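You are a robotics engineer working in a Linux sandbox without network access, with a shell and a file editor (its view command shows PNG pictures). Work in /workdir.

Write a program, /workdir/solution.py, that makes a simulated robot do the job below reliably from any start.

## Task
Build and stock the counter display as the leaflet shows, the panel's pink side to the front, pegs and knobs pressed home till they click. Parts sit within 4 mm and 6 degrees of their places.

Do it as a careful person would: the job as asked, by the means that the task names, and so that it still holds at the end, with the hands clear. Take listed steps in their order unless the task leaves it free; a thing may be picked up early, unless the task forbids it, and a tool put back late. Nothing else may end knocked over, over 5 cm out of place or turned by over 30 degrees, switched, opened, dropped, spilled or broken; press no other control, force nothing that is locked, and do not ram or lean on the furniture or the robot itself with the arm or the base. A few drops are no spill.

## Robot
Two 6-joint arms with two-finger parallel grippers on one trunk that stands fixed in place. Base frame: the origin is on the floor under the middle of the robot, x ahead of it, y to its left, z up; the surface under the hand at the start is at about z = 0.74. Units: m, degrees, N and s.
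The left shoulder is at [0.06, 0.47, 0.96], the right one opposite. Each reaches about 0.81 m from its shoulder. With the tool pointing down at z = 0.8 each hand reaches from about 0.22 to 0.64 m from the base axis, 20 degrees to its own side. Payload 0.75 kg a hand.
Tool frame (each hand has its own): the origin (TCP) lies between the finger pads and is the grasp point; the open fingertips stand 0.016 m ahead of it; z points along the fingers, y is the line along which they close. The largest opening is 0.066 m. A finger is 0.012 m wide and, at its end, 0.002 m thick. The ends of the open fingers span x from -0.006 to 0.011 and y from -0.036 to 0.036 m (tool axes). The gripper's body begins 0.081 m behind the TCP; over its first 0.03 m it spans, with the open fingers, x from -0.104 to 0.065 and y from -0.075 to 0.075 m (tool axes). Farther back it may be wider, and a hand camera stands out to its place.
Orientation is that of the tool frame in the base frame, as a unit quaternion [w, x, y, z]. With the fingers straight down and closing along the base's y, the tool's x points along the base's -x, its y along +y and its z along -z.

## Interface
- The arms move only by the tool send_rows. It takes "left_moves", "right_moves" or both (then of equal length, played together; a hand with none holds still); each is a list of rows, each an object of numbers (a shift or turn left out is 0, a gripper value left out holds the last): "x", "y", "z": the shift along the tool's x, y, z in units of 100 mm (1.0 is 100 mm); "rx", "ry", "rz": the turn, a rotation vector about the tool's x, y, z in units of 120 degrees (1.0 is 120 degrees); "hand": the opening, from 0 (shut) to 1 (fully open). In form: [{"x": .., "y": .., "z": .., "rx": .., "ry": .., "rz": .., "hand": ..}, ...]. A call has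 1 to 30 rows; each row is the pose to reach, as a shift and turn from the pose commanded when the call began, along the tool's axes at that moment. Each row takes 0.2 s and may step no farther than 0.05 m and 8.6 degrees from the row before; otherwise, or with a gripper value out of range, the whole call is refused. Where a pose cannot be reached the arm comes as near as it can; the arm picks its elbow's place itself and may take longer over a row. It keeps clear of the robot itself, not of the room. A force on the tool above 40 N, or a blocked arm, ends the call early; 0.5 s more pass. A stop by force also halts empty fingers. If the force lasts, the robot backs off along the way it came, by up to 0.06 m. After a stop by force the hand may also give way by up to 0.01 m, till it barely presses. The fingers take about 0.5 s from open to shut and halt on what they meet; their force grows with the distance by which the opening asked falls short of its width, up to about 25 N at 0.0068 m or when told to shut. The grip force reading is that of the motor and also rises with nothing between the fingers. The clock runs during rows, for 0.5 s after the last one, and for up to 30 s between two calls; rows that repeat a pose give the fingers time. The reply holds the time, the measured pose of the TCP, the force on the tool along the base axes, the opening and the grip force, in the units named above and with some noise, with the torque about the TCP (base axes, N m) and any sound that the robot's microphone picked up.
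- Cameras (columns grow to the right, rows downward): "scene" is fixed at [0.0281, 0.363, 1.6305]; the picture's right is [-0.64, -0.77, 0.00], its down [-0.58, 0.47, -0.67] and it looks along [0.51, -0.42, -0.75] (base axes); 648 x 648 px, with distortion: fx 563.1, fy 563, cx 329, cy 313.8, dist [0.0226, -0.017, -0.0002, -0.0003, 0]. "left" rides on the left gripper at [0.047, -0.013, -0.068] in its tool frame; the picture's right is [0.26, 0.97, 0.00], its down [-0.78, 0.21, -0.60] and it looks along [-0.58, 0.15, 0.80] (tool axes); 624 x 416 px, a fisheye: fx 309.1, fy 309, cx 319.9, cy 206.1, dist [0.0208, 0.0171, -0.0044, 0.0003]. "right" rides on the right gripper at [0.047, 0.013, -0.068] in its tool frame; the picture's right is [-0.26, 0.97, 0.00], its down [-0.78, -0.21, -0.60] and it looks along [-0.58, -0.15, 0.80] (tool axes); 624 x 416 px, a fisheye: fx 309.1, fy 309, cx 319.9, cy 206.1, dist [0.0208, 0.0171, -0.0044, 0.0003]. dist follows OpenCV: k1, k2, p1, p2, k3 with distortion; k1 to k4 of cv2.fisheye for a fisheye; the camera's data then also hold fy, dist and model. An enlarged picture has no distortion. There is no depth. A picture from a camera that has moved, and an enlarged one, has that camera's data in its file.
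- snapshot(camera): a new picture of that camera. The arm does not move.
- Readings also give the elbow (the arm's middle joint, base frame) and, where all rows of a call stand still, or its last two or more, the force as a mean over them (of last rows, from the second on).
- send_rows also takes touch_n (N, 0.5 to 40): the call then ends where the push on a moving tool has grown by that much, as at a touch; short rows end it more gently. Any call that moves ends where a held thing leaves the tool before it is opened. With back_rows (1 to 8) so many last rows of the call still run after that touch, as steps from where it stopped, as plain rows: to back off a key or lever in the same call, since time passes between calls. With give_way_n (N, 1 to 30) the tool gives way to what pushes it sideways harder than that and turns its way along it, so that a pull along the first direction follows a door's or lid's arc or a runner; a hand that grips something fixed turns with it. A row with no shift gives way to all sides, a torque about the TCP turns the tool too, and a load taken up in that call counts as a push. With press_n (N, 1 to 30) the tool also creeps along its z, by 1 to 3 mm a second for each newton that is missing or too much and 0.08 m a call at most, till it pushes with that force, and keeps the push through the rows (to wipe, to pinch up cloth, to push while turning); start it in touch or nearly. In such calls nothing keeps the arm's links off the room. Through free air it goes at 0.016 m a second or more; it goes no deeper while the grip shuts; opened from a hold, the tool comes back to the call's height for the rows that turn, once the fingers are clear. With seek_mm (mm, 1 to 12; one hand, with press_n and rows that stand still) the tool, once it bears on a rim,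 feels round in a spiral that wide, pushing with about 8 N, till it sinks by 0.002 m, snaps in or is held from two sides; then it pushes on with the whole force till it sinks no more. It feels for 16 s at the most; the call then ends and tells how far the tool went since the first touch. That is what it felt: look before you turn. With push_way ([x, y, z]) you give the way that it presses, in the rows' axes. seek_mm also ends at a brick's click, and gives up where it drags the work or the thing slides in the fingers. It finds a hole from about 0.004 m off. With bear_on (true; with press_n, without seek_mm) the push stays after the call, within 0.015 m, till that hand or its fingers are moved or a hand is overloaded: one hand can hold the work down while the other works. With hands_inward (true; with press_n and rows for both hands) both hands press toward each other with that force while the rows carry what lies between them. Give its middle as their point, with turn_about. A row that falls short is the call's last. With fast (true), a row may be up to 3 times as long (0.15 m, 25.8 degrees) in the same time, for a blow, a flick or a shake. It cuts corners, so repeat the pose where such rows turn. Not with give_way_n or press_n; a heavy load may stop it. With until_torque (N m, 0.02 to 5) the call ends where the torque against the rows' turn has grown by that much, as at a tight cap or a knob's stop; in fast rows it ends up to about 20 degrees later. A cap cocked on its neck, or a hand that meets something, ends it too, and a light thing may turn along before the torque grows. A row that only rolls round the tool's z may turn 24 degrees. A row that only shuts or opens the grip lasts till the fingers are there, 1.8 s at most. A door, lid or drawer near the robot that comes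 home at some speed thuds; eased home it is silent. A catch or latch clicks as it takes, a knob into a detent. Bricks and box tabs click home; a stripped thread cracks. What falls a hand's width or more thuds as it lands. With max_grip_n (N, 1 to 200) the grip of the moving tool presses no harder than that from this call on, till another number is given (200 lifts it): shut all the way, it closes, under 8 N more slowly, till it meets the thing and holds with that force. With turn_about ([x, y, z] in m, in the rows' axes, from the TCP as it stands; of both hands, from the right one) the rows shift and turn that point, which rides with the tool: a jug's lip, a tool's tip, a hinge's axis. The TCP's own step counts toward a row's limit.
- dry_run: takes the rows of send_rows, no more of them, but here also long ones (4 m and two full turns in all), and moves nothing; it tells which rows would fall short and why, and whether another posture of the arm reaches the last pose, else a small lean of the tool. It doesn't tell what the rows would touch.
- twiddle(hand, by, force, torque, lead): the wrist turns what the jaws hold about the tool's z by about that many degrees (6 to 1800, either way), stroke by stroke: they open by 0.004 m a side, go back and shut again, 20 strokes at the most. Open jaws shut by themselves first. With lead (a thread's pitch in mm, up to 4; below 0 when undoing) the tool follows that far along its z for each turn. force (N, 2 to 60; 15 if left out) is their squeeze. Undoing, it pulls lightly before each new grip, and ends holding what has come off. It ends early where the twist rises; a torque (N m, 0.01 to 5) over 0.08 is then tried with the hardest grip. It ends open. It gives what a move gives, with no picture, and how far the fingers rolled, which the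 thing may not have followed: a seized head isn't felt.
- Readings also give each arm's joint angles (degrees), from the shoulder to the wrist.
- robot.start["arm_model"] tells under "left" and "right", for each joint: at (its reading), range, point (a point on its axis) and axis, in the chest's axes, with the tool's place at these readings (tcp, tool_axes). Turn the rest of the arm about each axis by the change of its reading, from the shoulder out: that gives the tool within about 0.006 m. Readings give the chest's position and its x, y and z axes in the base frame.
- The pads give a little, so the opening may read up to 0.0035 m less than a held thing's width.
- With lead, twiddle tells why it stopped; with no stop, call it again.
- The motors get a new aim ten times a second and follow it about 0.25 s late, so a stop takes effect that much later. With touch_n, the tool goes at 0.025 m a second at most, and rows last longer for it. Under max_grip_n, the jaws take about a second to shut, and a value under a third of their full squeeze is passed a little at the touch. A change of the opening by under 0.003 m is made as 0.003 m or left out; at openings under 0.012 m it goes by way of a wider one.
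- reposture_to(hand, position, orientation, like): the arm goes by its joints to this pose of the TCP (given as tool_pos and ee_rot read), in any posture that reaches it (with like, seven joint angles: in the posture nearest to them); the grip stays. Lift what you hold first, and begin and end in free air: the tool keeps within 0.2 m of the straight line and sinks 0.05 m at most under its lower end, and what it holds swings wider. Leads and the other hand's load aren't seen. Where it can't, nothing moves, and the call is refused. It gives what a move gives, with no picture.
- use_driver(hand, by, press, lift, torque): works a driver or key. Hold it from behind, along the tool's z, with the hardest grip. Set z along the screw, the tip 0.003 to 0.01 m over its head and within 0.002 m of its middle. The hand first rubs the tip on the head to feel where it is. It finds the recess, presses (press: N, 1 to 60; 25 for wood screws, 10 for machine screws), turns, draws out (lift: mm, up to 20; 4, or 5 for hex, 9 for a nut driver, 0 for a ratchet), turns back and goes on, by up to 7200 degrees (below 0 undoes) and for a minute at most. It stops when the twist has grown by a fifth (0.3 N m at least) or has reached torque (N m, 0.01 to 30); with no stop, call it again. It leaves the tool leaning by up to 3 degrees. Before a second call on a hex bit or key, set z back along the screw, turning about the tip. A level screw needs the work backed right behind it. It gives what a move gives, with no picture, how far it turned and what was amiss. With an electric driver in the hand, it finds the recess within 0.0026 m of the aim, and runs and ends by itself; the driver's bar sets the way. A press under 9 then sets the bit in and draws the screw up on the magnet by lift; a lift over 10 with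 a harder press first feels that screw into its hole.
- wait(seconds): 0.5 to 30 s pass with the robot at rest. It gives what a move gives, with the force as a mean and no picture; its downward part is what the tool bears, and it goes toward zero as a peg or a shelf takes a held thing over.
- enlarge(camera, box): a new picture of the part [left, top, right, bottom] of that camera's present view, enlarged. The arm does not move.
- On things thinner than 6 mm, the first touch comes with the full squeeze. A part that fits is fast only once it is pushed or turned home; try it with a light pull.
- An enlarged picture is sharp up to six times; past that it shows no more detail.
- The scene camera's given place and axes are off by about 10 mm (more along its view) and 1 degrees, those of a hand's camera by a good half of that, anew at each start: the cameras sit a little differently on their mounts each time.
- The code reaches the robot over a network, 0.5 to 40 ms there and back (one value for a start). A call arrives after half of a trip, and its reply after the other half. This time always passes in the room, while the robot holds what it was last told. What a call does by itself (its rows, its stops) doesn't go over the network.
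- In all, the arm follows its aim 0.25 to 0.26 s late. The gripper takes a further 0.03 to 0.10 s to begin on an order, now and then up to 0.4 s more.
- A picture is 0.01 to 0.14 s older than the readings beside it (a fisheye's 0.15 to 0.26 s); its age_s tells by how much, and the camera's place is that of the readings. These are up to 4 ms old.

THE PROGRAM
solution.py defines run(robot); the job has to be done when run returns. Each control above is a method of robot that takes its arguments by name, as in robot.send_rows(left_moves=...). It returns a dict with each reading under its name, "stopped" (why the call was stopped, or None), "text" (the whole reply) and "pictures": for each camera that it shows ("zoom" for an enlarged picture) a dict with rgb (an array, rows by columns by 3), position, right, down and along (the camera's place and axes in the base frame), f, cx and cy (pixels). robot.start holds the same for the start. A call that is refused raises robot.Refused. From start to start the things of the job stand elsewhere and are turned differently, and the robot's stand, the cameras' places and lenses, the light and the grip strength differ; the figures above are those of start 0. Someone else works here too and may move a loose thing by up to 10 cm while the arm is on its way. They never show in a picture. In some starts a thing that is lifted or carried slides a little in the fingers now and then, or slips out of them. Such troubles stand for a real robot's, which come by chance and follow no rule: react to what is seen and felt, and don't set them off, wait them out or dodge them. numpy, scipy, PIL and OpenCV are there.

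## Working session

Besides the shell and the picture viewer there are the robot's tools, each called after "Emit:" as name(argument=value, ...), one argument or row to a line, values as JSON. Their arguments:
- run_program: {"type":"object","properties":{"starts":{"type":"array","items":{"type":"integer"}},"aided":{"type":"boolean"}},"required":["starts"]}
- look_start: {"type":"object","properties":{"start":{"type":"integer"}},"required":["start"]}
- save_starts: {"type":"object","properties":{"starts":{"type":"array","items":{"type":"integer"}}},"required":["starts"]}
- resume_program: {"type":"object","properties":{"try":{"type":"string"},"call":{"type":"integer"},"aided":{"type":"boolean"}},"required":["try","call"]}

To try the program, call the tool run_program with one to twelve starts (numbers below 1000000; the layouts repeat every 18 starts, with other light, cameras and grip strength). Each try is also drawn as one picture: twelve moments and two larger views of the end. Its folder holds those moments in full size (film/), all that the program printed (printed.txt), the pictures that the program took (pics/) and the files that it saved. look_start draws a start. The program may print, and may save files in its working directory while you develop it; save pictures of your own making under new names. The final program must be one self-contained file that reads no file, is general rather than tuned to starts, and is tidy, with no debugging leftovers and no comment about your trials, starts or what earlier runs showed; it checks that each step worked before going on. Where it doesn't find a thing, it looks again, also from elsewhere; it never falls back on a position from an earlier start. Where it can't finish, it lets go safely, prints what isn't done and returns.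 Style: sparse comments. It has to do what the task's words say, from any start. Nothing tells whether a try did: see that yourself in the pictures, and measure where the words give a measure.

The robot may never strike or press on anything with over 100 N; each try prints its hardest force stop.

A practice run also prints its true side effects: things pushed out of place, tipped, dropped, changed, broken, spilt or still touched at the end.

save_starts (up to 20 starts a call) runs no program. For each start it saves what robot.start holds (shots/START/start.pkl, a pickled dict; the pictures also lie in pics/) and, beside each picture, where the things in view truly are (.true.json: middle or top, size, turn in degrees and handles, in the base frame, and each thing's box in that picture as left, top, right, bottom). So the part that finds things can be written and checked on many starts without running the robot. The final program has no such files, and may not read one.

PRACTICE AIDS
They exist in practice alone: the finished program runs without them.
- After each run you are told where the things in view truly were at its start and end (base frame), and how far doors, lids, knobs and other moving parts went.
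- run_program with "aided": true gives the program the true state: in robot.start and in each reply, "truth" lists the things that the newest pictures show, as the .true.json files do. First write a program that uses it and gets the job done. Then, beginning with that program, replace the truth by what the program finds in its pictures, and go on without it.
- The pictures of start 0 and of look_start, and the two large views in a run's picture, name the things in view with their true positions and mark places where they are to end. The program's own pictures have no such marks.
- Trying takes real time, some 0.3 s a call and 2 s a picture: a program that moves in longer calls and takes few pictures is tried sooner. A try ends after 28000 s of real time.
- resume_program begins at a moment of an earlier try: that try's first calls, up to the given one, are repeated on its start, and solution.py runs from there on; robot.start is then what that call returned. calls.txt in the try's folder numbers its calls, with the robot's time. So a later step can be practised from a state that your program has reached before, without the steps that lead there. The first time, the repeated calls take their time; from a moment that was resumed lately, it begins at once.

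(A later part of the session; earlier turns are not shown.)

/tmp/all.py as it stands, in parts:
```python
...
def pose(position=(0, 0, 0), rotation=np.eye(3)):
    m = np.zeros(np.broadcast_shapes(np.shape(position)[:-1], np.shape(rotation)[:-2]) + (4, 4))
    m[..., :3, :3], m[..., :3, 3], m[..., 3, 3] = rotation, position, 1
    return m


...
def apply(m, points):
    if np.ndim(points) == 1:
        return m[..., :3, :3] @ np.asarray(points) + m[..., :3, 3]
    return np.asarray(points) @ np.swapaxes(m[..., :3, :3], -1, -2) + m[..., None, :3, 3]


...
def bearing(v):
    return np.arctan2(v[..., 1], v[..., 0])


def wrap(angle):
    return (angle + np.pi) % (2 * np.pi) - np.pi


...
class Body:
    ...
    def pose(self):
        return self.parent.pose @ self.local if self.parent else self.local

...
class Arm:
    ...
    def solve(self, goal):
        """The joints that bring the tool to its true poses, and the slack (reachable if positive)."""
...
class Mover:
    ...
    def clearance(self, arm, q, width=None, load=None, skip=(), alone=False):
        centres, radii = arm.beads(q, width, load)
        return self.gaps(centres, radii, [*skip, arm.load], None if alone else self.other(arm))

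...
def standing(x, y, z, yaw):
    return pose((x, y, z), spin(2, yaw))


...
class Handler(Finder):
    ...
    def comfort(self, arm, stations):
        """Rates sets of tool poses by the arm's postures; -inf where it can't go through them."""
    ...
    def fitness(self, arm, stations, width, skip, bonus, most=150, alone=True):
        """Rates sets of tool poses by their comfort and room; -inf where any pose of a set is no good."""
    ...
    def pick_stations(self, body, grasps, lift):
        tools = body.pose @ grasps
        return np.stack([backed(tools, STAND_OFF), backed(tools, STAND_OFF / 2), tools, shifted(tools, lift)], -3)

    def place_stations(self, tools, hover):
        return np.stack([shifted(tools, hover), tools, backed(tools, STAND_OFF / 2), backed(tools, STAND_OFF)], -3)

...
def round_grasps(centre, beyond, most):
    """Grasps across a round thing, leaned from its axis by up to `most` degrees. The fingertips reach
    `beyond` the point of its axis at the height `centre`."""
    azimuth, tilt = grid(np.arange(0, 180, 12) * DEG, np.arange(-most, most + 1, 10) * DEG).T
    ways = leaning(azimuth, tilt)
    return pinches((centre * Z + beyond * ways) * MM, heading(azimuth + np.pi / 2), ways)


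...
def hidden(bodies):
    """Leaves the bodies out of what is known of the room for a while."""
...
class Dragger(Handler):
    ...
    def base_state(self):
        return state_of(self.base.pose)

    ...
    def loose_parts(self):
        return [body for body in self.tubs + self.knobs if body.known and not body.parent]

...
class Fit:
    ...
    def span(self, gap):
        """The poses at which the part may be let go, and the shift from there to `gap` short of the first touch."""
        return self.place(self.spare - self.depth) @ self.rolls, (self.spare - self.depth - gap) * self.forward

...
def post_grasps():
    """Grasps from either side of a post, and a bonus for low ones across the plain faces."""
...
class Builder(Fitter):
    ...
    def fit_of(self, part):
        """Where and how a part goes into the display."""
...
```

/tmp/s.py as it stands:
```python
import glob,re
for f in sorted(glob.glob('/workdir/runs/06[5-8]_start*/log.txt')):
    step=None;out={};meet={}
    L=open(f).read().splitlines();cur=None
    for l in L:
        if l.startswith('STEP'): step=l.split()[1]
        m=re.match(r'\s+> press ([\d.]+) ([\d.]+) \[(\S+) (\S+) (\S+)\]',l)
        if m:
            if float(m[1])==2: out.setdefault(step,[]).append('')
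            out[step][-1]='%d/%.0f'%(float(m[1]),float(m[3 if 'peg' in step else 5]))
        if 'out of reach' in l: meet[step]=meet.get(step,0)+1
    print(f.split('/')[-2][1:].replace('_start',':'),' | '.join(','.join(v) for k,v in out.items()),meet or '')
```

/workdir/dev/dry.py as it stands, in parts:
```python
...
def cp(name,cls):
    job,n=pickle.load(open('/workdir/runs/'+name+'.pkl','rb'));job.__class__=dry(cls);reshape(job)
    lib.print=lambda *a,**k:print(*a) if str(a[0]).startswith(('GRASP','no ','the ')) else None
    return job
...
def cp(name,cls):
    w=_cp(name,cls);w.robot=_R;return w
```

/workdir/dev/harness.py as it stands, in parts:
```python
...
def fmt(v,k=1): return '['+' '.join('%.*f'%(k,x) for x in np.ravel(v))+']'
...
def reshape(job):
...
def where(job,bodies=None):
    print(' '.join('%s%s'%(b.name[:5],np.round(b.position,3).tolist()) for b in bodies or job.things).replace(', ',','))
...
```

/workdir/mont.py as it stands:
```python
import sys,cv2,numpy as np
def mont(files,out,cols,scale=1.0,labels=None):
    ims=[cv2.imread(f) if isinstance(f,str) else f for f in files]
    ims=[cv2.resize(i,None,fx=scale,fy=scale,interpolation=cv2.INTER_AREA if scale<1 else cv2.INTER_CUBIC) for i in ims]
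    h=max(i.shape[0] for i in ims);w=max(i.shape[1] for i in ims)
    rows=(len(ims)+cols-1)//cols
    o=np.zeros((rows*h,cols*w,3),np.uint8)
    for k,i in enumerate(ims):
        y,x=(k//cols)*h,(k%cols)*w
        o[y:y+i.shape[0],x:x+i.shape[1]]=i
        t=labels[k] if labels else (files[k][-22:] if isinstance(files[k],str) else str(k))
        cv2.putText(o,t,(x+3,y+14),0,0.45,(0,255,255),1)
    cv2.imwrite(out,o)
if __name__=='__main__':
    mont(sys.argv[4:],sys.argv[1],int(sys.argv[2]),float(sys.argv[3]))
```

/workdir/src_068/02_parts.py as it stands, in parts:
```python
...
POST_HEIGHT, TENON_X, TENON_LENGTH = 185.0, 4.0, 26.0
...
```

```bash
cd /workdir; cat src/08_finding.py
```

```text
# ---------------------------------------------------------------- finding the parts

SURVEY = np.array([[10, 23, 61, -2, 102, -70], [52, 20, 54, -26, 103, -56], [35, 26, 55, 25, 103, 20],
                   [37, 35, 34, 24, 100, 64], [42, 25, 55, 4, 76, 121]]) * DEG
CARD_ORDER = ("red", "yellow", "blue", "purple")  # left to right, as on the leaflet
TUB_ORDER = ("black", "orange", "green")
BALL = ball_shape()
KNOB_RESTS = ((0, 1), (22, 4), (53, 8), (93, 14), (138, 9), (159, 5))  # tilts, and how many headings are tried for each
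# For a part on its side: its middle, the tilt of its axis, the middle's height, its footprint, and its rolls.
LYING = {"post": ((4, 0, -100), 90, 11.5, (215, 23), (0, 90, 180, 270)), "peg": ((0, 0, -22), 85.6, 7.9, (58, 11), (90,)),
         "tub": ((0, 0, -21), 90, 20.5, (42, 40), (0,)), "card": ((0, 0, -28), 90, 5.3, (82, 50), (90, 270))}


def lying(kind, roll):
    """The pose of a part that lies along x round the origin."""
    middle, tilt, height = LYING[kind][:3]
    return pose(height * MM * Z, spin(1, tilt * DEG) @ spin(2, roll * DEG)) @ pose(-MM * np.array(middle))


def standing(x, y, z, yaw):
    return pose((x, y, z), spin(2, yaw))


def facing(x, y, yaw):
    """Of yaw and its opposite, the one that turns a thing's front to the robot."""
    return yaw + np.pi * (heading(yaw + np.pi / 2) @ (x, y, 0) < 0)


def level(shift, yaw, lean=0.1, height=0.2):
    """The covariance of a thing that stands on a known surface."""
    return variances(np.array([shift, shift, height]), np.array([lean, lean, yaw]))


POST_DOUBT, PEG_DOUBT = level(4, 4, 0.7, 1.0), variances(np.array([2.5, 0.7, 3]), np.array([1.5, 3, 0]))


class Finder(Watcher):
    """Finds the parts on the table."""

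    def __init__(self, robot):
        super().__init__(robot)

        def part(name, shape):
            self.things.append(Body(self.belief, name, shape))
            return self.things[-1]

        self.base, self.panel, self.header = (part(name, shape()) for name, shape in (
            ("base", base_shape), ("panel", panel_shape), ("header", header_shape)))
        self.posts = [part("post", post_shape()) for _ in range(2)]
        self.pegs = [part("peg", peg_shape()) for _ in range(4)]
        self.cards = [part(colour + " card", card_shape(colour)) for colour in CARD_ORDER]
        self.knobs = [part("knob", BALL) for _ in range(2)]
        self.tubs = [part(colour + " tub", tub_shape(colour)) for colour in TUB_ORDER]
        self.rest_noted = False

    def review(self, body, shots, least=0.5):
        """Fits a body to earlier shots. Returns how many edge points bear it out, and what share they are."""
        now, good, total = Shot(None, None, self.arms).stance, 0.0, 1e-6
        for shot in shots:
            self.recall(shot.stance)
            found = self.study(shot, body, least)
            if found:
                good, total = good + found[1] * (found[0] >= least), total + found[1] / max(found[0], 0.05)
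        self.recall(now)
        return good, good / total

    def identify(self, bodies, guesses, cov, shots, least=0.5):
        """Keeps the guess at the bodies' poses that the shots bear out best, if any is good enough."""
        before = self.belief.save()
        best = (0.0, before)
        for guess in guesses:
            for body, place in zip(bodies, guess):
                body.put(place, cov)
            ahead = sorted(shots, key=lambda shot: -apply(inv(shot.place), guess[0][:3, 3])[2] /
                           norm(shot.place[:3, 3] - guess[0][:3, 3]) ** 1.5)
            good, share = np.mean([self.review(body, ahead, least) for body in bodies], 0)
            if good * share > best[0] and share > 0.7 * least:
                best = (good * share, self.belief.save())
            self.belief.restore(before)
        self.belief.restore(best[1])
        return best[0] > 0

    def vacant(self, height, margin=0.004):
        """The places of a chart that nothing known takes up."""
        points = grid(MAP_X, MAP_Y, [height])[:, None]
        return (self.gaps(points, 0.0) > margin).reshape(len(MAP_X), -1)

    def fix(self, name, shape, place, beside):
        """Notes a fixture, whose place is as well known as that of a part beside it."""
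        body = next((body for body in self.fixtures if body.name == name), None)
        if not body:
            body = Body(self.belief, name, shape)
            self.fixtures.append(body)
        body.put(standing(*place[:2, 3], TABLE, bearing(place[:3, 0])), np.zeros((6, 6)), beside)
        body.attach(None)

    def find_base(self, shots):
        height = TABLE + BASE_HEIGHT * MM
        for _, x, y, yaw in spots(self.chart(shots, "white", height), 330, 150, 20, 3):
            if self.identify([self.base], [[standing(x, y, height, yaw + half)] for half in (0, np.pi)],
                             level(20, 5), shots, 0.65):
                return

    def find_sheets(self, shots):
        _, x, y, yaw = spots(self.chart(shots, "pink", 0.80, 0.865), 273, 30, 16)[0]
        guess, rack = standing(x, y, 0.876, facing(x, y, yaw)), rack_shape(146, 39, 18)
        self.fix("sheet rack", rack, guess @ pose(-0.015 * Y), None)
        if self.identify([self.panel], [[guess]], level(10, 2, 3.0, 1.5), shots):
            foot = self.panel.pose @ pose(-PANEL_HEIGHT * MM * Z)
            self.fix("sheet rack", rack, foot @ pose(-0.026 * Y), self.panel)
            beside = standing(*apply(foot, -0.053 * Y)[:2], 0.794, bearing(foot[:3, 0]))
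            if self.identify([self.header], [[beside]], level(5, 1, 2.0, 1.5), shots, 0.4):
                self.fix("sheet rack", rack, self.header.pose @ pose(0.026 * Y), self.header)

    def find_posts(self, shots):
        ends = np.array(spots(self.chart(shots, "wood", 0.84, 0.89, 0.94), 22, most=2))[:, 1:3]
        yaw = bearing(ends[1] - ends[0]) + np.pi / 2
        guesses = [[standing(x, y, 0.955, yaw + half) @ pose(-4 * MM * X) for x, y in ends] for half in (0, np.pi)]
        if self.identify(self.posts, guesses, POST_DOUBT, shots):
            self.fix("post rack", rack_shape(56, 21, 30), standing(*ends.mean(0), 0, yaw + np.pi / 2), self.posts[0])

    def find_cards(self, shots):
        found = np.array([spots(self.chart(shots, card.shape.colour, 0.775, 0.815), 48, 8)[0] for card in self.cards])
        middle, square = found[:, 1:3].mean(0), cv2.minAreaRect(found[:, 1:3].astype(np.float32))[2] * DEG
        yaw = max((square, square + np.pi / 2), key=lambda yaw: np.cos(2 * (found[:, 3] - yaw)).sum())
        yaw = facing(*middle, yaw)
        if self.identify(self.cards, [[standing(x, y, 0.812, yaw) for _, x, y, _ in found]], level(2, 2, 1.5, 1.0), shots):
            self.fix("card rack", rack_shape(76, 46, 13), standing(*middle, 0, yaw), self.cards[0])

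    def find_pegs(self, shots):
        chart = self.chart(shots, "steel", 0.761) * self.vacant(0.765, 0.01)
        row = np.array([-69, -23, 23, 69])
        _, x, y, yaw = spots(chart, 52, 10, row=row)[0]
        places = (x, y, 0.7605) + row[:, None] * MM * heading(yaw + np.pi / 2)
        guesses = [[frame(place, heading(yaw + half), Z) @ pose(0.023 * Z) for place in places] for half in (0, np.pi)]
        if self.identify(self.pegs, guesses, PEG_DOUBT, shots):
            self.fix("peg rack", rack_shape(84, 13, 12), standing(x, y, 0, yaw + np.pi / 2), self.pegs[0])

    def find_rest(self, shots):
        """Notes the leaflet, and the low rack that may be empty."""
        self.rest_noted = True
        paper = cv2.blur(self.chart(shots, "white", 0.745) * self.vacant(0.765, 0.02), (3, 3)) > 0.45
        outlines = cv2.findContours(paper.astype(np.uint8), cv2.RETR_EXTERNAL, cv2.CHAIN_APPROX_SIMPLE)[0]
        if outlines:
            hull = cv2.approxPolyDP(cv2.convexHull(max(outlines, key=cv2.contourArea)), 2, True)[:, 0]
            hull = np.column_stack([MAP_X[hull[:, 1]], MAP_Y[hull[:, 0]]])
            a, b = max(zip(hull, np.roll(hull, 1, 0)),
                       key=lambda ends: np.ptp(ends, 0)[1] * (np.mean(ends, 0)[0] < hull[:, 0].max() - 0.02))
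            half = norm(b - a) / 2 / MM + 10
            board = [(u, v, z) for u in (-half, half + 80) for v, z in ((0, 0), (80, 300), (200, 0))]
            middle = (a + b) / 2
            self.fix("leaflet", Shape("white").block(board, False),
                     standing(*middle, 0, facing(*middle, bearing(b - a))), self.base)
        chart = np.maximum(self.chart(shots, "pale wood", 0.748), self.chart(shots, "pink", 0.755))
        score, x, y, yaw = spots(chart * self.vacant(0.747, 0.006), 124, 28)[0]
        if score > 0.3:
            self.fix("knob rack", rack_shape(45, 16, 8), standing(x, y, 0, yaw), self.base)

    def find_knob(self, knob, shots):
        chart = self.chart(shots, "pink", 0.755) * self.vacant(0.76)
        for score, x, y, _ in spots(chart, 26, most=3):
            if score > 0.2 and self.identify([knob], [[pose((x, y, 0.754))]], variances(3, 0), shots):
                return

    def find_tub(self, tub, shots):
        chart = self.chart(shots, tub.shape.colour, 0.782) * self.vacant(0.77)
        for score, x, y, _ in spots(chart, 42, most=4):
            if score > 0.08 and self.identify([tub], [[pose((x, y, 0.782))]], level(3, 0, 0.3, 0.5), shots):
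                return

    def find_fallen(self, body, shots):
        height, size, rolls = LYING[body.kind][2:]
        turns = np.arange(0, 360, 20 if body in self.tubs else 180) * DEG
        rests = [turn(angle * Z) @ lying(body.kind, roll) for angle in turns for roll in rolls]
        rests += [turn(np.pi * X)] * (body in self.tubs)
        for floor in (TABLE, TABLE + BASE_HEIGHT * MM):
            chart = self.chart(shots, body.shape.colour, floor + height * MM) * self.vacant(floor + 0.007)
            for score, x, y, yaw in spots(chart, *size, most=2):
                guesses = [[standing(x, y, floor, yaw) @ rest] for rest in rests]
                if score > 0.15 and self.identify([body], guesses, variances(3, 4), shots, 0.55):
                    return

    def find_part(self, body, shots):
        """Finds a single part, where it was last or at the start, or else anywhere on the table."""
        body.shape = BALL if body in self.knobs else body.shape
        if body.origin is not None and self.identify([body], [[body.pose], [body.origin]], variances(4, 4), shots, 0.55):
            return
        if body in self.tubs:
            self.find_tub(body, shots)
        elif body in self.knobs:
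            self.find_knob(body, shots)
        if not body.known and body.origin is not None and body.kind in LYING:
            self.find_fallen(body, shots)

    def find_all(self, shots):
        """Finds the lost parts. One that isn't found still counts as an obstacle where it was last."""
        lost = [body for body in self.things if body.lost]
        for body in lost:
            body.known = False
        for bodies, find in (([self.base], self.find_base), ([self.panel, self.header], self.find_sheets),
                             (self.posts, self.find_posts), (self.cards, self.find_cards), (self.pegs, self.find_pegs)):
            if not all(body.known or body.origin is not None and body is not self.base for body in bodies):
                self.frame_shots(shots)
                find(shots)
        self.frame_shots(shots)
        if len(self.fixtures) == 4 and not self.rest_noted:
            self.find_rest(shots)
        for body in lost:
            if not body.known and body is not self.base:
                self.find_part(body, shots)
        for body in lost:
            body.lost, body.known = not body.known, body.known or body.origin is not None

    def survey(self):
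        """Looks over the whole table with both hands, and again from other places for what is missing."""
        shots = []
        for attempt in range(3):
            for arm in (arm for arm in self.arms if not arm.load):
                self.park(self.other(arm))
                pictures, own = [], []
                for joints in SURVEY:
                    joints = (joints + attempt * RNG.uniform(-1, 1, 6) * [0.12, 0, 0, 0.15, 0, 0.3]) * arm.mirror
                    raised = joints - np.arange(attempt, 12)[:, None] * (0, 0.05, 0, 0, 0, 0)
                    self.travel(arm, raised[np.argmax(self.clearance(arm, raised, OPENING) > MARGIN)], hand=OPENING)
                    pictures.append(self.picture(arm.camera))
                    own.append(Shot(None, arm.camera, self.arms))
                self.balance(arm.camera, pictures)
                for picture, shot in zip(pictures, own):
                    shot.view = View(picture, self.gains[arm.side])
                self.calibrate(arm, own)
                shots += own
            self.park(self.right)
            self.find_all(shots)
            if not any(body.lost for body in self.things):
                return
        raise Trouble("not found: " + ", ".join(body.name for body in self.things if body.lost))

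    def free_arm(self, point):
        return self.left if (point[1] > -0.05 or self.right.load) and not self.left.load else self.right

    def views_round(self, arm, point, rise, near, far, skip=()):
        """Brings a hand's camera to one side of a point after another."""
        for side in unit(heading(bearing(arm.shoulder - point) + np.array([0, 1.4, -1.4, 2.6])) + rise * Z):
            self.travel(arm, self.vantage(arm, point, lambda ways: 6 * ways @ side, near, far, skip), hand=OPENING)
            yield arm

    def tell_ends(self, bodies, middle, axis, cov):
        """Looks from close by whether a row of parts is turned half round an axis through their middles."""
        arm, middle = self.free_arm(bodies[0].position), np.array(middle) * MM
        points = [apply(body.pose, middle) for body in bodies]
        self.travel(arm, self.vantage(arm, points, lambda ways: -6 * (ways[:, 2] - 0.95) ** 2, 0.14, 0.24, bodies))
        shots = [self.shoot(arm.camera, point, 0.04) for point in points]
        self.frame_shots(shots)
        flips = np.eye(4), pose(middle) @ turn(np.pi * axis) @ pose(-middle)
        self.identify(bodies, [[body.pose @ flip for body in bodies] for flip in flips], cov, shots)
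        self.park(arm)

    def orient(self, knob):
        """Finds which way up a knob lies, unless that is known."""
        if knob.shape is not BALL:
            return
        arm, shots = self.free_arm(knob.position), []
        self.make_way(arm, aim(knob.position + 0.05 * Z, 0, 0))
        axes = [spin(2, yaw) @ spin(1, tilt * DEG) for tilt, count in KNOB_RESTS for yaw in np.arange(count) * 2 * np.pi / count]
        for _ in self.views_round(arm, knob.position, 0.9, 0.12, 0.2, [knob]):
            knob.loosen(variances(1 if shots else 3, 0))
            shots.append(self.shoot(arm.camera, knob.position, 0.035))
            if (self.study(shots[-1], knob) or [0])[0] < 0.4:
                break
            if len(shots) > 2:
                self.frame_shots(shots)
                knob.shape = knob_shape()
                if self.identify([knob], [[pose(knob.position, axis)] for axis in axes], variances(1.5, np.array([9, 9, 0])), shots):
                    return
                knob.shape = BALL
        raise Lost(knob)

    def search(self, body):
        """Looks for a part round the place where it was last, then over the whole table."""
        body.attach(None)
        arm = self.free_arm(body.position)
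        self.park(self.other(arm))
        shots = []
        for _ in self.views_round(arm, np.r_[body.position[:2], (body.position[2] + TABLE) / 2], 1.2, 0.2, 0.32, [body]):
            shots.append(self.shoot(arm.camera))
            if len(shots) > 2:
                self.find_all(shots)
            if not body.lost:
                return
        self.survey()
```

```bash
cd /workdir; cat > dev/v2.py <<'E'
from dry import *
import glob
g,b=post_grasps()
for f in sorted(glob.glob('/workdir/runs/070*/makingready.pkl')):
    w=cp(f[14:-4],Builder)
    mid=[apply(p.pose,TENON_X*MM*X) for p in w.posts];line=bearing(mid[0]-mid[1])-np.pi/2
    out=[]
    for shift in (0,0.05-(mid[1][1]-.21),):
      for p,m in zip(w.posts,mid): p.local=standing(*(m+shift*Y),line)@pose(-TENON_X*MM*X) if 1 else p.local
      for post in w.posts[::-1]:
        fit=w.fit_of(post);picks=w.pick_stations(post,g,.07*Z);T,hover=fit.span(.054);st=w.place_stations(T[0]@g,hover);arm=w.left
        with hidden(w.loose_parts()):
            s=w.fitness(arm,picks,.038,[post],b,2000)+w.fitness(arm,st,.038,[post],0,2000)
        out.append('%d/%.2f'%(np.isfinite(s).sum(),s.max()))
    w=cp(f[14:-4],Builder)
    print(f[18:25],fmt([wrap(bearing(p.pose[:3,0]))/DEG for p in w.posts]),'line %.1f'%(line/DEG),fmt(w.base_state()/[MM,MM,DEG],0),out)
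E
./py v2.py; grep -n "TENON_X *[,=]\|TENON_X," src/02_parts.py | head -3
```

```text
start51 [179.8 -179.9] line -0.1 [335 14 -91] ['0/-inf', '146/1.37', '0/-inf', '159/1.37']
start52 [-0.1 15.1] line -1.4 [339 12 -87] ['0/-inf', '165/1.34', '0/-inf', '168/1.30']
start53 [179.9 -166.5] line -1.8 [343 12 -90] ['0/-inf', '150/1.37', '0/-inf', '161/1.37']
start54 [179.3 179.4] line -0.5 [343 9 -90] ['0/-inf', '134/1.37', '0/-inf', '150/1.36']
start56 [-179.9 -179.6] line 0.7 [341 13 -87] ['0/-inf', '161/1.37', '0/-inf', '171/1.37']
start57 [161.8 179.7] line -0.5 [341 13 -88] ['0/-inf', '162/1.40', '0/-inf', '176/1.40']
start59 [-179.5 -179.5] line 0.6 [336 16 -89] ['0/-inf', '159/1.37', '0/-inf', '168/1.37']
start60 [179.7 -179.6] line -0.1 [345 15 -91] ['0/-inf', '153/1.37', '0/-inf', '165/1.37']
start61 [-179.9 -179.9] line 0.0 [340 8 -88] ['0/-inf', '153/1.37', '0/-inf', '161/1.37']
start62 [179.3 179.6] line -0.5 [341 14 -86] ['0/-inf', '140/1.37', '0/-inf', '160/1.37']
start64 [179.0 -167.2] line -2.9 [345 17 -86] ['0/-inf', '152/1.37', '0/-inf', '174/1.31']
start66 [-179.8 -163.8] line -1.1 [339 11 -88] ['0/-inf', '158/1.37', '0/-inf', '166/1.37']
6:POST_HEIGHT, TENON_X, TENON_LENGTH = 185.0, 4.0, 26.0
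```

```bash
cd /workdir; grep -H "ends post" runs/06[5-9]*/log.txt runs/070*/log.txt | sed 's/runs.//; s/.log.txt:ends post//' | awk '{r=($2*$3+0); print}' | cut -c1-75 | column -c 200 | head -30; grep -B8 "ends post" runs/070_start52/log.txt | cut -c1-120; ls runs/070_start52/pics | head -40 | tr '\n' ' '
```

```text
#31 enlarge {'camera': 'right', 'box': [238, 19, 379, 160]} 
#32 enlarge {'camera': 'right', 'box': [231, 0, 366, 134]} 
#33 send_rows {'right_moves': 18} [0.2686, -0.445, 1.0706] F[1.5, 2.7, -1.1] w0.0659 g0.0
ends peg [419.82 0.90 161.21 0.33] [0.6 0.5 0.2][-0.0 2.7 0.0]
#34 send_rows {'left_moves': 17} [0.5232, 0.3222, 1.038] F[-4.3, -0.4, -3.2] w0.0659 g0.1
#35 enlarge {'camera': 'left', 'box': [246, 120, 390, 264]} 
#36 enlarge {'camera': 'left', 'box': [264, 0, 402, 139]} 
#37 send_rows {'left_moves': 17} [0.267, 0.4571, 1.0651] F[4.2, 1.0, 4.2] w0.0659 g0.0
ends post [245.58 0.51 297.48 0.74] [7.5 -1.2 0.6][0.4 -0.8 -179.7]
000_left.json 000_left.png 000_right.json 000_right.png 000_scene.json 000_scene.png 006_left.json 006_left.png 009_left.json 009_left.png 011_left.json 011_left.png 014_left.json 014_left.png 018_left.json 018_left.png 022_right.json 022_right.png 024_right.json 024_right.png 027_right.json 027_right.png 029_right.json 029_right.png 033_right.json 033_right.png 038_zoom.json 038_zoom.png 039_zoom.json 039_zoom.png 040_zoom.json 040_zoom.png 041_zoom.json 041_zoom.png 045_zoom.json 045_zoom.png 046_zoom.json 046_zoom.png 052_zoom.json 052_zoom.png bash: column: command not found
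```

```bash
cd /workdir; grep -H "ends post" runs/06[5-9]*/log.txt runs/070*/log.txt | sed 's/runs.//; s/.log.txt:ends post//; s/_start/ /' | awk '{printf "%s/%s %.2f %s %s | ", $1,$2,($5*$6)/(substr($3,2)*$4), $4,$NF} NR%5==0{print ""}'; python3 mont.py v/a.png 4 0.55 runs/070_start52/pics/04[56]_zoom.png $(ls runs/070_start53/pics/*zoom.png | sed -n 5,6p) $(ls runs/070_start57/pics/*zoom.png | sed -n 5,6p) $(ls runs/070_start66/pics/*zoom.png | sed -n 5,6p)
```

```text
068/36 0.63 0.90 0.2] | 068/37 0.30 0.76 -0.1] | 068/40 0.68 0.80 -14.0] | 068/45 0.28 0.77 0.2] | 068/47 0.61 0.87 -0.1] | 
068/49 0.45 0.70 -0.1] | 068/50 0.57 0.77 0.4] | 069/51 0.60 0.77 0.7] | 069/52 0.50 0.72 0.5] | 069/53 0.36 0.75 0.1] | 
069/54 0.48 0.88 1.3] | 069/56 0.53 0.82 -0.4] | 069/57 0.24 0.86 0.1] | 069/59 0.63 0.90 0.9] | 069/60 0.57 0.87 0.5] | 
069/61 0.64 0.88 0.5] | 069/62 0.52 0.92 0.4] | 069/64 0.43 0.70 -0.2] | 069/66 0.59 0.90 0.3] | 070/51 0.24 0.83 -0.2] | 
070/52 1.76 0.51 -179.7] | 070/53 0.63 0.79 0.9] | 070/54 0.77 0.85 0.4] | 070/56 0.63 0.83 -0.6] | 070/57 0.74 0.44 0.0] | 
070/59 0.55 0.89 0.4] | 070/60 0.56 0.85 -0.7] | 070/61 0.42 0.93 0.4] | 070/62 0.69 0.91 0.2] | 070/64 0.62 0.76 -0.1] | 
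070/66 0.25 0.80 0.3] | 
```

View /workdir/v/a.png

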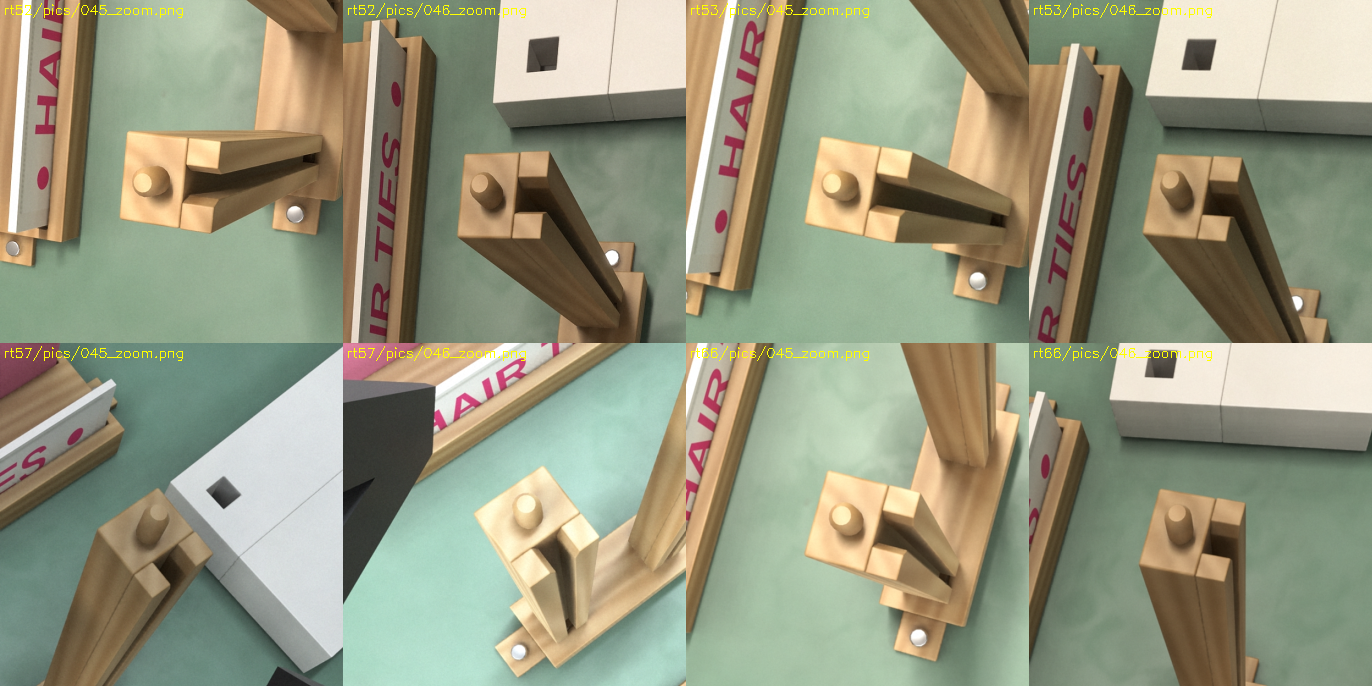

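```bash
cd /workdir; cat > dev/v3.py <<'E'
from dry import *
w=cp('070_start54/header',Builder)
where(w,w.knobs+w.tubs);print([(b.name,np.round(b.position,3).tolist(),round(bearing(b.pose[:3,0])/DEG)) for b in w.fixtures])
k=w.knobs[0];print(fmt(k.pose[:3,2],2),k.shape is BALL)
g=round_grasps(-1.5,4,160);picks=w.pick_stations(k,g,.045*Z)
for op in (.042,.036):
  for arm in w.arms:
    c=w.comfort(arm,picks);ok=np.flatnonzero(np.isfinite(c))
    if len(ok)==0: continue
    q=arm.solve(picks[ok])[0];room=w.clearance(arm,q.reshape(-1,6),op,None,[k],True).reshape(len(ok),-1).min(1)
    print(op,arm.side,len(ok),(room>.0015).sum(),np.sort(room)[::-1][:8].round(4))
    for j in np.argsort(-room)[:5]: print('  ',fmt((k.pose@g[ok[j]])[:3,1],2),fmt((k.pose@g[ok[j]])[:3,2],2),fmt(g[ok[j]][:3,2],2),round(room[j]/MM,1))
E
./py v3.py; ls runs/070_start54/ov | tail -5; ls runs/070_start54/pics | tail -8; grep -n "see .* knob" runs/070_start54/log.txt | cut -c1-60 | tail -8
```

```text
knob[0.515,0.284,0.757] knob[0.459,0.342,0.758] black[0.38,0.26,0.783] orang[0.323,-0.31,0.782] green[0.26,-0.38,0.781]
[('sheet rack', [0.729, 0.187, 0.74], -91), ('post rack', [0.564, 0.234, 0.741], 90), ('card rack', [0.592, -0.411, 0.74], -93), ('peg rack', [0.464, -0.412, 0.74], 90), ('leaflet', [0.723, -0.42, 0.739], -89), ('knob rack', [0.468, 0.208, 0.741], 87)]
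[0.30 0.19 -0.93] False
0.042 left 170 71 [0.0106 0.0095 0.0095 0.0094 0.0091 0.0082 0.0081 0.0081]
   [-0.38 0.92 0.06] [0.58 0.29 -0.76] [-0.23 -0.25 0.94] 10.6
   [0.01 0.98 0.20] [-0.04 0.20 -0.98] [0.11 0.33 0.94] 9.5
   [-0.01 -0.98 -0.20] [-0.04 0.20 -0.98] [0.11 0.33 0.94] 9.5
   [0.19 -0.97 -0.13] [-0.04 0.13 -0.99] [0.17 0.30 0.94] 9.4
   [-0.19 0.97 0.13] [0.60 0.22 -0.77] [-0.17 -0.30 0.94] 9.1
0.036 left 170 89 [0.0107 0.0101 0.0101 0.01   0.0095 0.0089 0.0089 0.0088]
   [-0.38 0.92 0.06] [0.58 0.29 -0.76] [-0.23 -0.25 0.94] 10.7
   [0.01 0.98 0.20] [-0.04 0.20 -0.98] [0.11 0.33 0.94] 10.1
   [-0.01 -0.98 -0.20] [-0.04 0.20 -0.98] [0.11 0.33 0.94] 10.1
   [0.19 -0.97 -0.13] [-0.04 0.13 -0.99] [0.17 0.30 0.94] 10.0
   [-0.19 0.97 0.13] [0.60 0.22 -0.77] [-0.17 -0.30 0.94] 9.5
0772_160_r.jpg
0773_161_l.jpg
0775_162_r.jpg
0776_163_r.jpg
0780_164_r.jpg
823_left.json
823_left.png
825_zoom.json
825_zoom.png
826_zoom.json
826_zoom.png
831_right.json
831_right.png
87:   see 0068_005_l knob 0.82 95 [0.4 -0.9 -0.7][-0.4 0.1 -
93:   see 0073_006_l knob 0.86 99 [0.5 0.4 0.1][-0.2 0.1 -0.
199:   see 0142_020_l knob 1.00 46 [-3.5 2.9 5.2][-0.2 -0.2 
202:   see 0144_021_l knob 0.93 39 [2.4 -5.5 -4.0][0.1 0.1 -
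205:   see 0146_022_l knob 0.87 39 [3.3 1.1 0.4][-0.1 -0.2 -
209:   see 0149_023_l knob 1.00 45 [5.5 5.8 6.2][8.1 2.7 -1.
212:   see 0151_024_l knob 0.76 38 [-4.9 -4.9 -3.2][-0.9 -0.
215:   see 0153_025_l knob 1.00 45 [1.6 -2.8 1.2][1.5 -1.9 1
```

```bash
cd /workdir; for k in 51 56 59 60 61 62 64 66; do ./st 070_start$k 8 | grep -v "findingtheparts: ends" | sed 's/stops so far.*stopped in/ /; s/the force on the tool passed its limit/F/' | cut -c1-130; done; sed -i 's/06\[5-8\]/070/' /tmp/s.py; python3 /tmp/s.py | cut -c1-400
```

```text
== runs/070_start51 True | STEP drawingback t=1624.0 05:04:39 calls 975
   rightpost: the post does not go home
   panel: the fingers missed the panel
   panel: the fingers missed the panel
   panel: the panel is not where it was
   panel: the panel does not go home
#246 {'left': 1} [0.7415, 0.2041, 0.8857] F[-16.9, 4.7, -1.7] w0.0 g18.5 stopped in row 1 (left hand): the held thing left the too
#285 {'left': 1} [0.7402, 0.2042, 0.876] F[-10.9, 3.6, 0.4] w0.0118 g26.7   row 1 (left hand): F at 40 N 
== runs/070_start56 True | STEP drawingback t=1726.7 05:07:22 calls 1010
== runs/070_start59 True | STEP drawingback t=1808.0 05:09:08 calls 1037
   makingready: the knob is not where it was
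   rightknob: the knob is not where it was
   rightknob: the knob is not where it was
   rightknob: the knob is not where it was
#286 {'left': 1} [0.7242, 0.2092, 0.8974] F[4.1, -0.8, 0.2] w0.0076 g33.0   row 1 (left hand): F at 40 N 
#732 {'left': 1} [0.6899, 0.2321, 0.8038] F[-2.3, 1.0, 0.4] w0.0053 g33.1   row 1 (left hand): F at 40 N 
== runs/070_start60 True | STEP drawingback t=1655.2 05:06:29 calls 964
   redcard: the red card is not home
#286 {'left': 1} [0.7314, 0.2002, 0.8815] F[-28.5, 7.3, -1.8] w0.01 g25.8   row 1 (left hand): F at 40 N 
#291 {'left': 1} [0.726, 0.2005, 0.886] F[11.6, -2.0, 1.5] w0.0086 g25.9   row 1 (left hand): F at 40 N 
#762 {'left': 1} [0.6843, 0.2271, 0.7976] F[-16.9, 3.8, 1.4] w0.0051 g26.2   row 1 (left hand): F at 40 N 
#765 {'left': 1} [0.6847, 0.227, 0.7991] F[-9.7, 2.2, 1.3] w0.0054 g25.8   row 1 (left hand): F at 40 N 
#766 {'left': 2} [0.6848, 0.2269, 0.7985] F[-10.3, 2.9, 2.3] w0.0054 g26.2   row 2 (left hand): F at 40 N 
#767 {'left': 2} [0.6851, 0.227, 0.7982] F[-8.1, 2.6, 0.8] w0.0054 g25.5   row 2 (left hand): F at 40 N 
#769 {'left': 1} [0.6856, 0.2269, 0.8009] F[13.7, -1.2, 0.3] w0.0057 g25.5   row 1 (left hand): F at 40 N 
== runs/070_start61 True | STEP drawingback t=1616.7 05:06:26 calls 933
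   peg4: no free way for the left arm
#711 {'left': 1} [0.6946, 0.2356, 0.8009] F[-13.4, 2.4, 1.5] w0.0064 g24.9   row 1 (left hand): F at 40 N 
== runs/070_start62 True | STEP drawingback t=1714.6 05:06:12 calls 1019
   placingthebase: the orange tub is not where it was
   panel: the fingers missed the panel
   bluecard: the fingers missed the blue card
   bluecard: the fingers missed the blue card
   bluecard: the fingers missed the blue card
   bluecard: the blue card is not where it was
#291 {'left': 1} [0.7439, 0.2036, 0.8878] F[-19.5, 4.1, -1.4] w0.0 g25.4 stopped in row 1 (left hand): the held thing left the too
#415 {'right': 2} [0.456, -0.3792, 0.7764] F[1.2, -0.2, 6.6] w0.0235 g0.1   row 2 (right hand): F at 40 N 
#682 {'right': 2} [0.6235, -0.3901, 0.8363] F[3.1, -0.7, 3.4] w0.0168 g0.1   row 2 (right hand): F at 40 N 
#810 {'left': 1} [0.6912, 0.2166, 0.8061] F[-13.6, 3.4, 1.2] w0.0062 g32.4   row 1 (left hand): F at 40 N 
#812 {'left': 1} [0.6903, 0.2176, 0.8049] F[-14.1, 4.2, 0.5] w0.006 g32.7   row 1 (left hand): F at 40 N 
#817 {'left': 1} [0.691, 0.2172, 0.8076] F[-5.4, 1.8, 0.7] w0.0062 g33.4   row 1 (left hand): F at 40 N 
#820 {'left': 1} [0.6918, 0.2177, 0.8122] F[-15.5, 4.0, 1.1] w0.0062 g33.0   row 1 (left hand): F at 40 N 
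== runs/070_start64 True | STEP drawingback t=2036.3 05:12:51 calls 1304
   peg1: the peg does not click
   redcard: the red card is not home
   header: the header does not go in
   header: the header does not go in
#851 {'left': 1} [0.6872, 0.2198, 0.7891] F[-16.4, 5.3, 1.0] w0.0057 g33.0   row 1 (left hand): F at 40 N 
#852 {'left': 1} [0.6871, 0.2197, 0.7892] F[-17.0, 5.8, 1.1] w0.0055 g33.2   row 1 (left hand): F at 40 N 
#853 {'left': 1} [0.6866, 0.2175, 0.7932] F[17.1, -4.0, 1.5] w0.0051 g33.4   row 1 (left hand): F at 40 N 
#857 {'left': 1} [0.6861, 0.2177, 0.7933] F[-21.8, 6.7, 1.7] w0.0051 g32.8   row 1 (left hand): F at 40 N 
== runs/070_start66 True | STEP drawingback t=1893.7 05:10:02 calls 1094
   placingthebase: the orange tub is not where it was
   peg4: the base is not where it was
   lastlook: the knob is not seen at its place
#376 {'left': 1} [0.7329, 0.2049, 0.8914] F[-31.4, 9.9, -1.2] w0.0095 g33.0   row 1 (left hand): F at 40 N 
#384 {'left': 1} [0.7201, 0.2108, 0.8968] F[-15.9, 5.6, -0.9] w0.007 g32.7   row 1 (left hand): F at 40 N 
#870 {'left': 1} [0.688, 0.2214, 0.7965] F[-10.1, 2.7, 0.7] w0.0053 g32.3   row 1 (left hand): F at 40 N 
70:51 17/5 | 17/5 | 17/4 | 14/4 | 12/-4 | 7/-3 
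70:52  
70:53  
70:54 17/5 | 14/7 | 14/4 | 14/4 
70:56 17/4 | 17/4 | 17/5 | 14/5 | 7/-8 | 12/-5 
70:57  
70:59 14/5 | 17/4 | 14/4 | 14/4 | 7/-4 | 22/-6 
70:60 17/6 | 14/6 | 14/4 | 14/6 | 7/-4 | 19/-1 
70:61 17/6 | 17/5 | 14/5 | 14/5 | 7/-4 | 9/-2 
70:62 17/6 | 14/5 | 14/5 | 14/4 | 9/-4 | 12/-2 
70:64 22/-1,17/6 | 14/6 | 14/5 | 14/6 | 12/-4 | 9/-2 
70:66 17/5 | 17/4 | 17/4 | 14/5 | 7/-2 | 12/-7 
```

```bash
cd /workdir; ./l 070_start51 150 | sed -n '/STEP rightpost/,/STEP leftpost/p' | grep -v "^#" | head -40; ./l 070_start51 150 | sed -n '/STEP panel/,/STEP peg1/p' | grep -v "^#\|> pull\|> eased" | head -60
```

```text
STEP rightpost t=291.8 04:43:20
GRASP post left [0.9 0.0 -110.0] z [-0.87 0.00 -0.50] x [-0.50 0.00 0.87] 0.86
  > at post [0.3 0.6 -0.6][-0.2 -0.1 0.1] [40 33 106 -108 38 -48]
  > lift 0 [0.2 -0.2 6.9]
  > lift 0 [0.4 0.2 14.8]
  > lift 0 [-1.3 -1.7 68.4]
  > regarded post aside [2.0 5.9 0.0] gaps [49.9] sd [0.74 0.91 0.57] tilt [-0.2 -0.7 0.0]
  > seen post aside [-0.1 0.1 -0.0] gaps [4.6] sd [0.41 0.62 0.48] tilt [0.2 -0.5 -1.2]
  > eased post aside [0.4 -0.6 0.0] gaps [5.2] sd [0.47 0.66 0.52] tilt [-0.0 -0.0 -0.0]
  > pecked post aside [-0.1 -1.9 -0.0] gaps [-0.5] sd [0.52 0.69 0.55] tilt [-0.1 0.4 0.1]
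  > seen post aside [-0.2 -3.0 -0.0] gaps [-0.0] sd [0.40 0.62 0.46] tilt [0.1 1.1 -0.2]
  > seen post aside [0.6 1.6 0.0] gaps [4.9] sd [0.33 0.51 0.40] tilt [-0.0 -0.7 0.2]
  > eased post aside [0.1 -0.7 -0.0] gaps [5.1] sd [0.40 0.55 0.44] tilt [-0.1 0.3 0.2]
  > pecked post aside [-0.2 -3.1 -0.0] gaps [0.0] sd [0.44 0.58 0.47] tilt [-0.1 0.7 -0.4]
  > seen post aside [-0.3 -3.8 -0.0] gaps [-0.2] sd [0.37 0.59 0.42] tilt [-0.0 1.1 -0.4]
  > seen post aside [0.9 -1.5 0.0] gaps [8.0] sd [0.32 0.47 0.36] tilt [-0.1 0.1 0.1]
  > eased post aside [1.4 -1.5 0.0] gaps [6.0] sd [0.36 0.50 0.39] tilt [-0.2 0.4 0.2]
  > eased post aside [0.2 -0.9 -0.0] gaps [2.6] sd [0.38 0.51 0.41] tilt [-0.1 0.3 0.1]
  > eased post aside [1.1 -0.7 0.0] gaps [3.6] sd [0.41 0.53 0.43] tilt [-0.1 0.0 -0.1]
  > eased post aside [1.4 -1.6 0.0] gaps [5.1] sd [0.43 0.54 0.44] tilt [-0.4 0.4 -0.1]
  > pecked post aside [1.2 -2.7 0.0] gaps [0.1] sd [0.46 0.57 0.47] tilt [-0.2 0.7 0.2]
  > seen post aside [1.1 -2.9 -0.0] gaps [-0.1] sd [0.37 0.57 0.41] tilt [-0.1 0.9 0.1]
  > seen post aside [-0.6 -1.0 -0.0] gaps [7.2] sd [0.29 0.31 0.28] tilt [0.0 -0.1 -0.4]
  > eased post aside [0.2 0.3 0.0] gaps [3.8] sd [0.34 0.36 0.32] tilt [-0.0 0.0 -0.1]
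  > pecked post aside [0.1 0.1 0.0] gaps [-6.6] sd [0.40 0.42 0.37] tilt [0.0 -0.0 0.2]
  > seen post aside [1.0 2.2 0.0] gaps [-3.9] sd [0.38 0.70 0.39] tilt [-0.2 -0.8 0.4]
  > pushed post aside [1.2 0.2 0.0] gaps [-23.5] sd [0.51 0.78 0.50] tilt [-0.1 0.1 -0.1]
  > seen post aside [0.4 1.9 0.0] gaps [-23.5] sd [0.45 0.98 0.86] tilt [0.2 -0.5 -0.1]
  > pushed post aside [1.0 -0.4 0.0] gaps [-23.4] sd [0.48 1.00 0.87] tilt [0.1 0.2 0.0]
  > seen post aside [0.2 1.4 0.0] gaps [-23.3] sd [0.46 1.07 1.12] tilt [0.6 -0.9 -0.1]
  > pushed post aside [1.5 -1.6 0.0] gaps [-23.4] sd [0.53 1.11 1.14] tilt [-0.0 0.4 0.1]
  > seen post aside [0.4 1.0 0.0] gaps [-23.2] sd [0.48 1.12 1.34] tilt [0.5 -0.8 0.0]
the post does not go home
  > regarded post aside [2.8 -2.9 0.0] gaps [48.2] sd [0.73 0.89 0.54] tilt [-0.6 0.8 -0.1]
  > seen post aside [0.2 0.4 0.0] gaps [5.2] sd [0.40 0.62 0.43] tilt [0.1 -0.3 -0.2]
  > eased post aside [-0.0 0.2 -0.0] gaps [2.1] sd [0.45 0.65 0.47] tilt [0.0 0.1 0.2]
  > pecked post aside [0.5 1.3 0.0] gaps [-7.1] sd [0.47 0.67 0.48] tilt [-0.1 -0.4 0.2]
  > seen post aside [0.4 2.0 -0.0] gaps [-6.5] sd [0.40 0.78 0.43] tilt [-0.1 -0.6 0.2]
  > pushed post aside [0.5 0.9 0.0] gaps [-25.7] sd [0.50 0.83 0.51] tilt [0.0 -0.3 0.2]
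  > seen post aside [0.4 1.9 -0.0] gaps [-25.7] sd [0.43 0.98 0.67] tilt [0.2 -0.7 0.4]
STEP panel t=483.2 04:47:52
GRASP panel left [-2.9 3.5 -8.3] z [0.49 0.57 -0.67] x [-0.81 -0.00 -0.59] -10.89
  > at panel [-2.2 0.9 -2.1][-0.1 0.3 0.1] [17 62 35 27 40 -79]
the fingers missed the panel
GRASP panel left [-2.1 3.1 -8.2] z [0.48 0.57 -0.67] x [-0.81 0.00 -0.59] -10.89
  > at panel [0.2 1.8 -1.8][-0.5 -0.1 0.3] [16 71 17 22 48 -74]
the fingers missed the panel
GRASP panel left [-2.7 2.5 -7.6] z [0.46 0.63 -0.62] x [-0.81 0.00 -0.59] -12.07
the panel is not where it was
GRASP panel left [-2.1 10.4 -8.6] z [0.48 0.53 -0.70] x [-0.81 -0.03 -0.59] -10.88
  > at panel [-0.2 0.8 0.4][0.1 -0.1 0.2] [17 63 34 27 40 -80]
  > taken panel aside [391.2 200.6 0.3 438.7 205.0 0.3] gaps [-153.6 -132.3] sd [8.67 8.07 8.08] tilt [29.7 -1.8 11.0]
  > regarded panel aside [0.4 7.9 0.0 0.1 9.1 0.0] gaps [29.2 4.3] sd [1.39 0.75 0.83] tilt [-0.6 5.3 -0.0]
  > seen panel aside [1.2 1.7 -0.0 -0.4 1.8 0.0] gaps [8.0 2.6] sd [0.70 0.64 0.40] tilt [0.2 1.1 -0.3]
  > pecked panel aside [-0.2 -0.2 0.0 0.6 -0.2 -0.0] gaps [-6.6 -6.7] sd [0.77 0.70 0.51] tilt [0.2 0.0 0.2]
  > seen panel aside [-0.4 -0.5 0.0 0.6 -0.5 -0.0] gaps [-6.6 -6.0] sd [0.86 0.76 0.49] tilt [0.3 -0.1 0.2]
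  > seen panel aside [0.3 -0.2 -0.0 -0.5 -0.2 0.0] gaps [-51.8 -50.9] sd [0.61 0.41 0.38] tilt [0.2 -0.2 -0.2]
  > seen panel aside [1.4 -0.0 -0.0 0.7 0.0 -0.0] gaps [-95.4 -95.0] sd [0.70 0.49 0.38] tilt [0.3 -0.1 -0.1]
  > regarded panel aside [-1.2 -0.9 -0.0 3.1 -1.0 -0.0] gaps [-134.5 -133.8] sd [1.22 0.78 0.63] tilt [0.3 -0.2 0.9]
  > seen panel aside [-1.2 -0.9 -0.0 3.1 -1.0 -0.0] gaps [-134.5 -133.8] sd [1.22 0.78 0.63] tilt [0.3 -0.2 0.9]
  > pushed panel aside [-0.2 -0.8 -0.0 0.2 -0.8 -0.0] gaps [-184.1 -183.3] sd [1.34 0.96 0.74] tilt [-0.3 -0.2 0.1]
  > seen panel aside [0.2 -1.0 -0.0 -0.3 -1.0 -0.0] gaps [-184.0 -182.9] sd [1.54 1.37 1.42] tilt [-0.2 -0.2 -0.1]
  > pushed panel aside [0.2 -1.4 -0.0 1.3 -1.4 -0.0] gaps [-184.2 -182.4] sd [1.55 1.37 1.42] tilt [-0.2 -0.4 0.2]
  > seen panel aside [0.4 -0.7 -0.0 1.1 -0.7 -0.0] gaps [-183.3 -182.9] sd [1.73 1.65 1.68] tilt [-0.1 -0.1 0.1]
  > pushed panel aside [1.5 -1.7 -0.0 1.0 -1.7 -0.0] gaps [-184.2 -181.9] sd [1.73 1.66 1.67] tilt [0.1 -0.5 -0.1]
  > seen panel aside [1.6 -1.1 -0.0 0.7 -1.0 -0.0] gaps [-183.5 -182.4] sd [1.88 1.88 1.82] tilt [0.2 -0.2 -0.2]
the panel does not go home
  > regarded panel aside [3.6 -0.5 -0.0 3.9 -0.5 -0.0] gaps [24.9 25.1] sd [0.99 0.63 0.63] tilt [0.4 -0.0 0.1]
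  > seen panel aside [1.9 0.8 -0.0 -0.5 0.8 0.0] gaps [5.9 4.9] sd [0.91 0.42 0.57] tilt [0.2 0.2 -0.5]
  > pecked panel aside [-1.1 -0.4 0.0 -0.3 -0.4 0.0] gaps [-6.8 -6.9] sd [0.94 0.51 0.62] tilt [0.1 0.0 0.2]
  > regarded panel aside [-0.5 -0.7 0.0 2.4 -0.8 -0.0] gaps [-6.6 -7.7] sd [0.83 0.59 0.59] tilt [0.2 0.2 0.6]
  > seen panel aside [-0.5 -0.7 0.0 2.4 -0.8 -0.0] gaps [-6.6 -7.7] sd [0.83 0.59 0.59] tilt [0.2 0.2 0.6]
  > seen panel aside [0.9 0.3 -0.0 0.1 0.3 -0.0] gaps [-52.1 -52.3] sd [0.70 0.41 0.60] tilt [0.0 0.0 -0.2]
  > seen panel aside [0.5 0.1 -0.0 1.4 0.1 -0.0] gaps [-95.4 -97.4] sd [0.49 0.36 0.47] tilt [0.6 0.4 0.2]
  > seen panel aside [0.4 -0.2 -0.0 0.2 -0.2 -0.0] gaps [-135.2 -134.8] sd [0.77 0.42 0.48] tilt [0.1 -0.1 -0.1]
  > pushed panel aside [0.1 -0.9 -0.0 0.2 -0.9 -0.0] gaps [-185.5 -184.3] sd [0.96 0.69 0.66] tilt [0.2 -0.2 0.0]
  > seen panel aside [0.7 0.4 -0.0 0.0 0.5 0.0] gaps [-184.4 -185.8] sd [1.02 0.64 0.57] tilt [0.2 0.3 -0.1]
  > left panel 152 [0.1 0.1 -0.1][0.1 0.1 -0.2]
CHECKPOINT panel 370
STEP peg1 t=684.2 04:51:12
```

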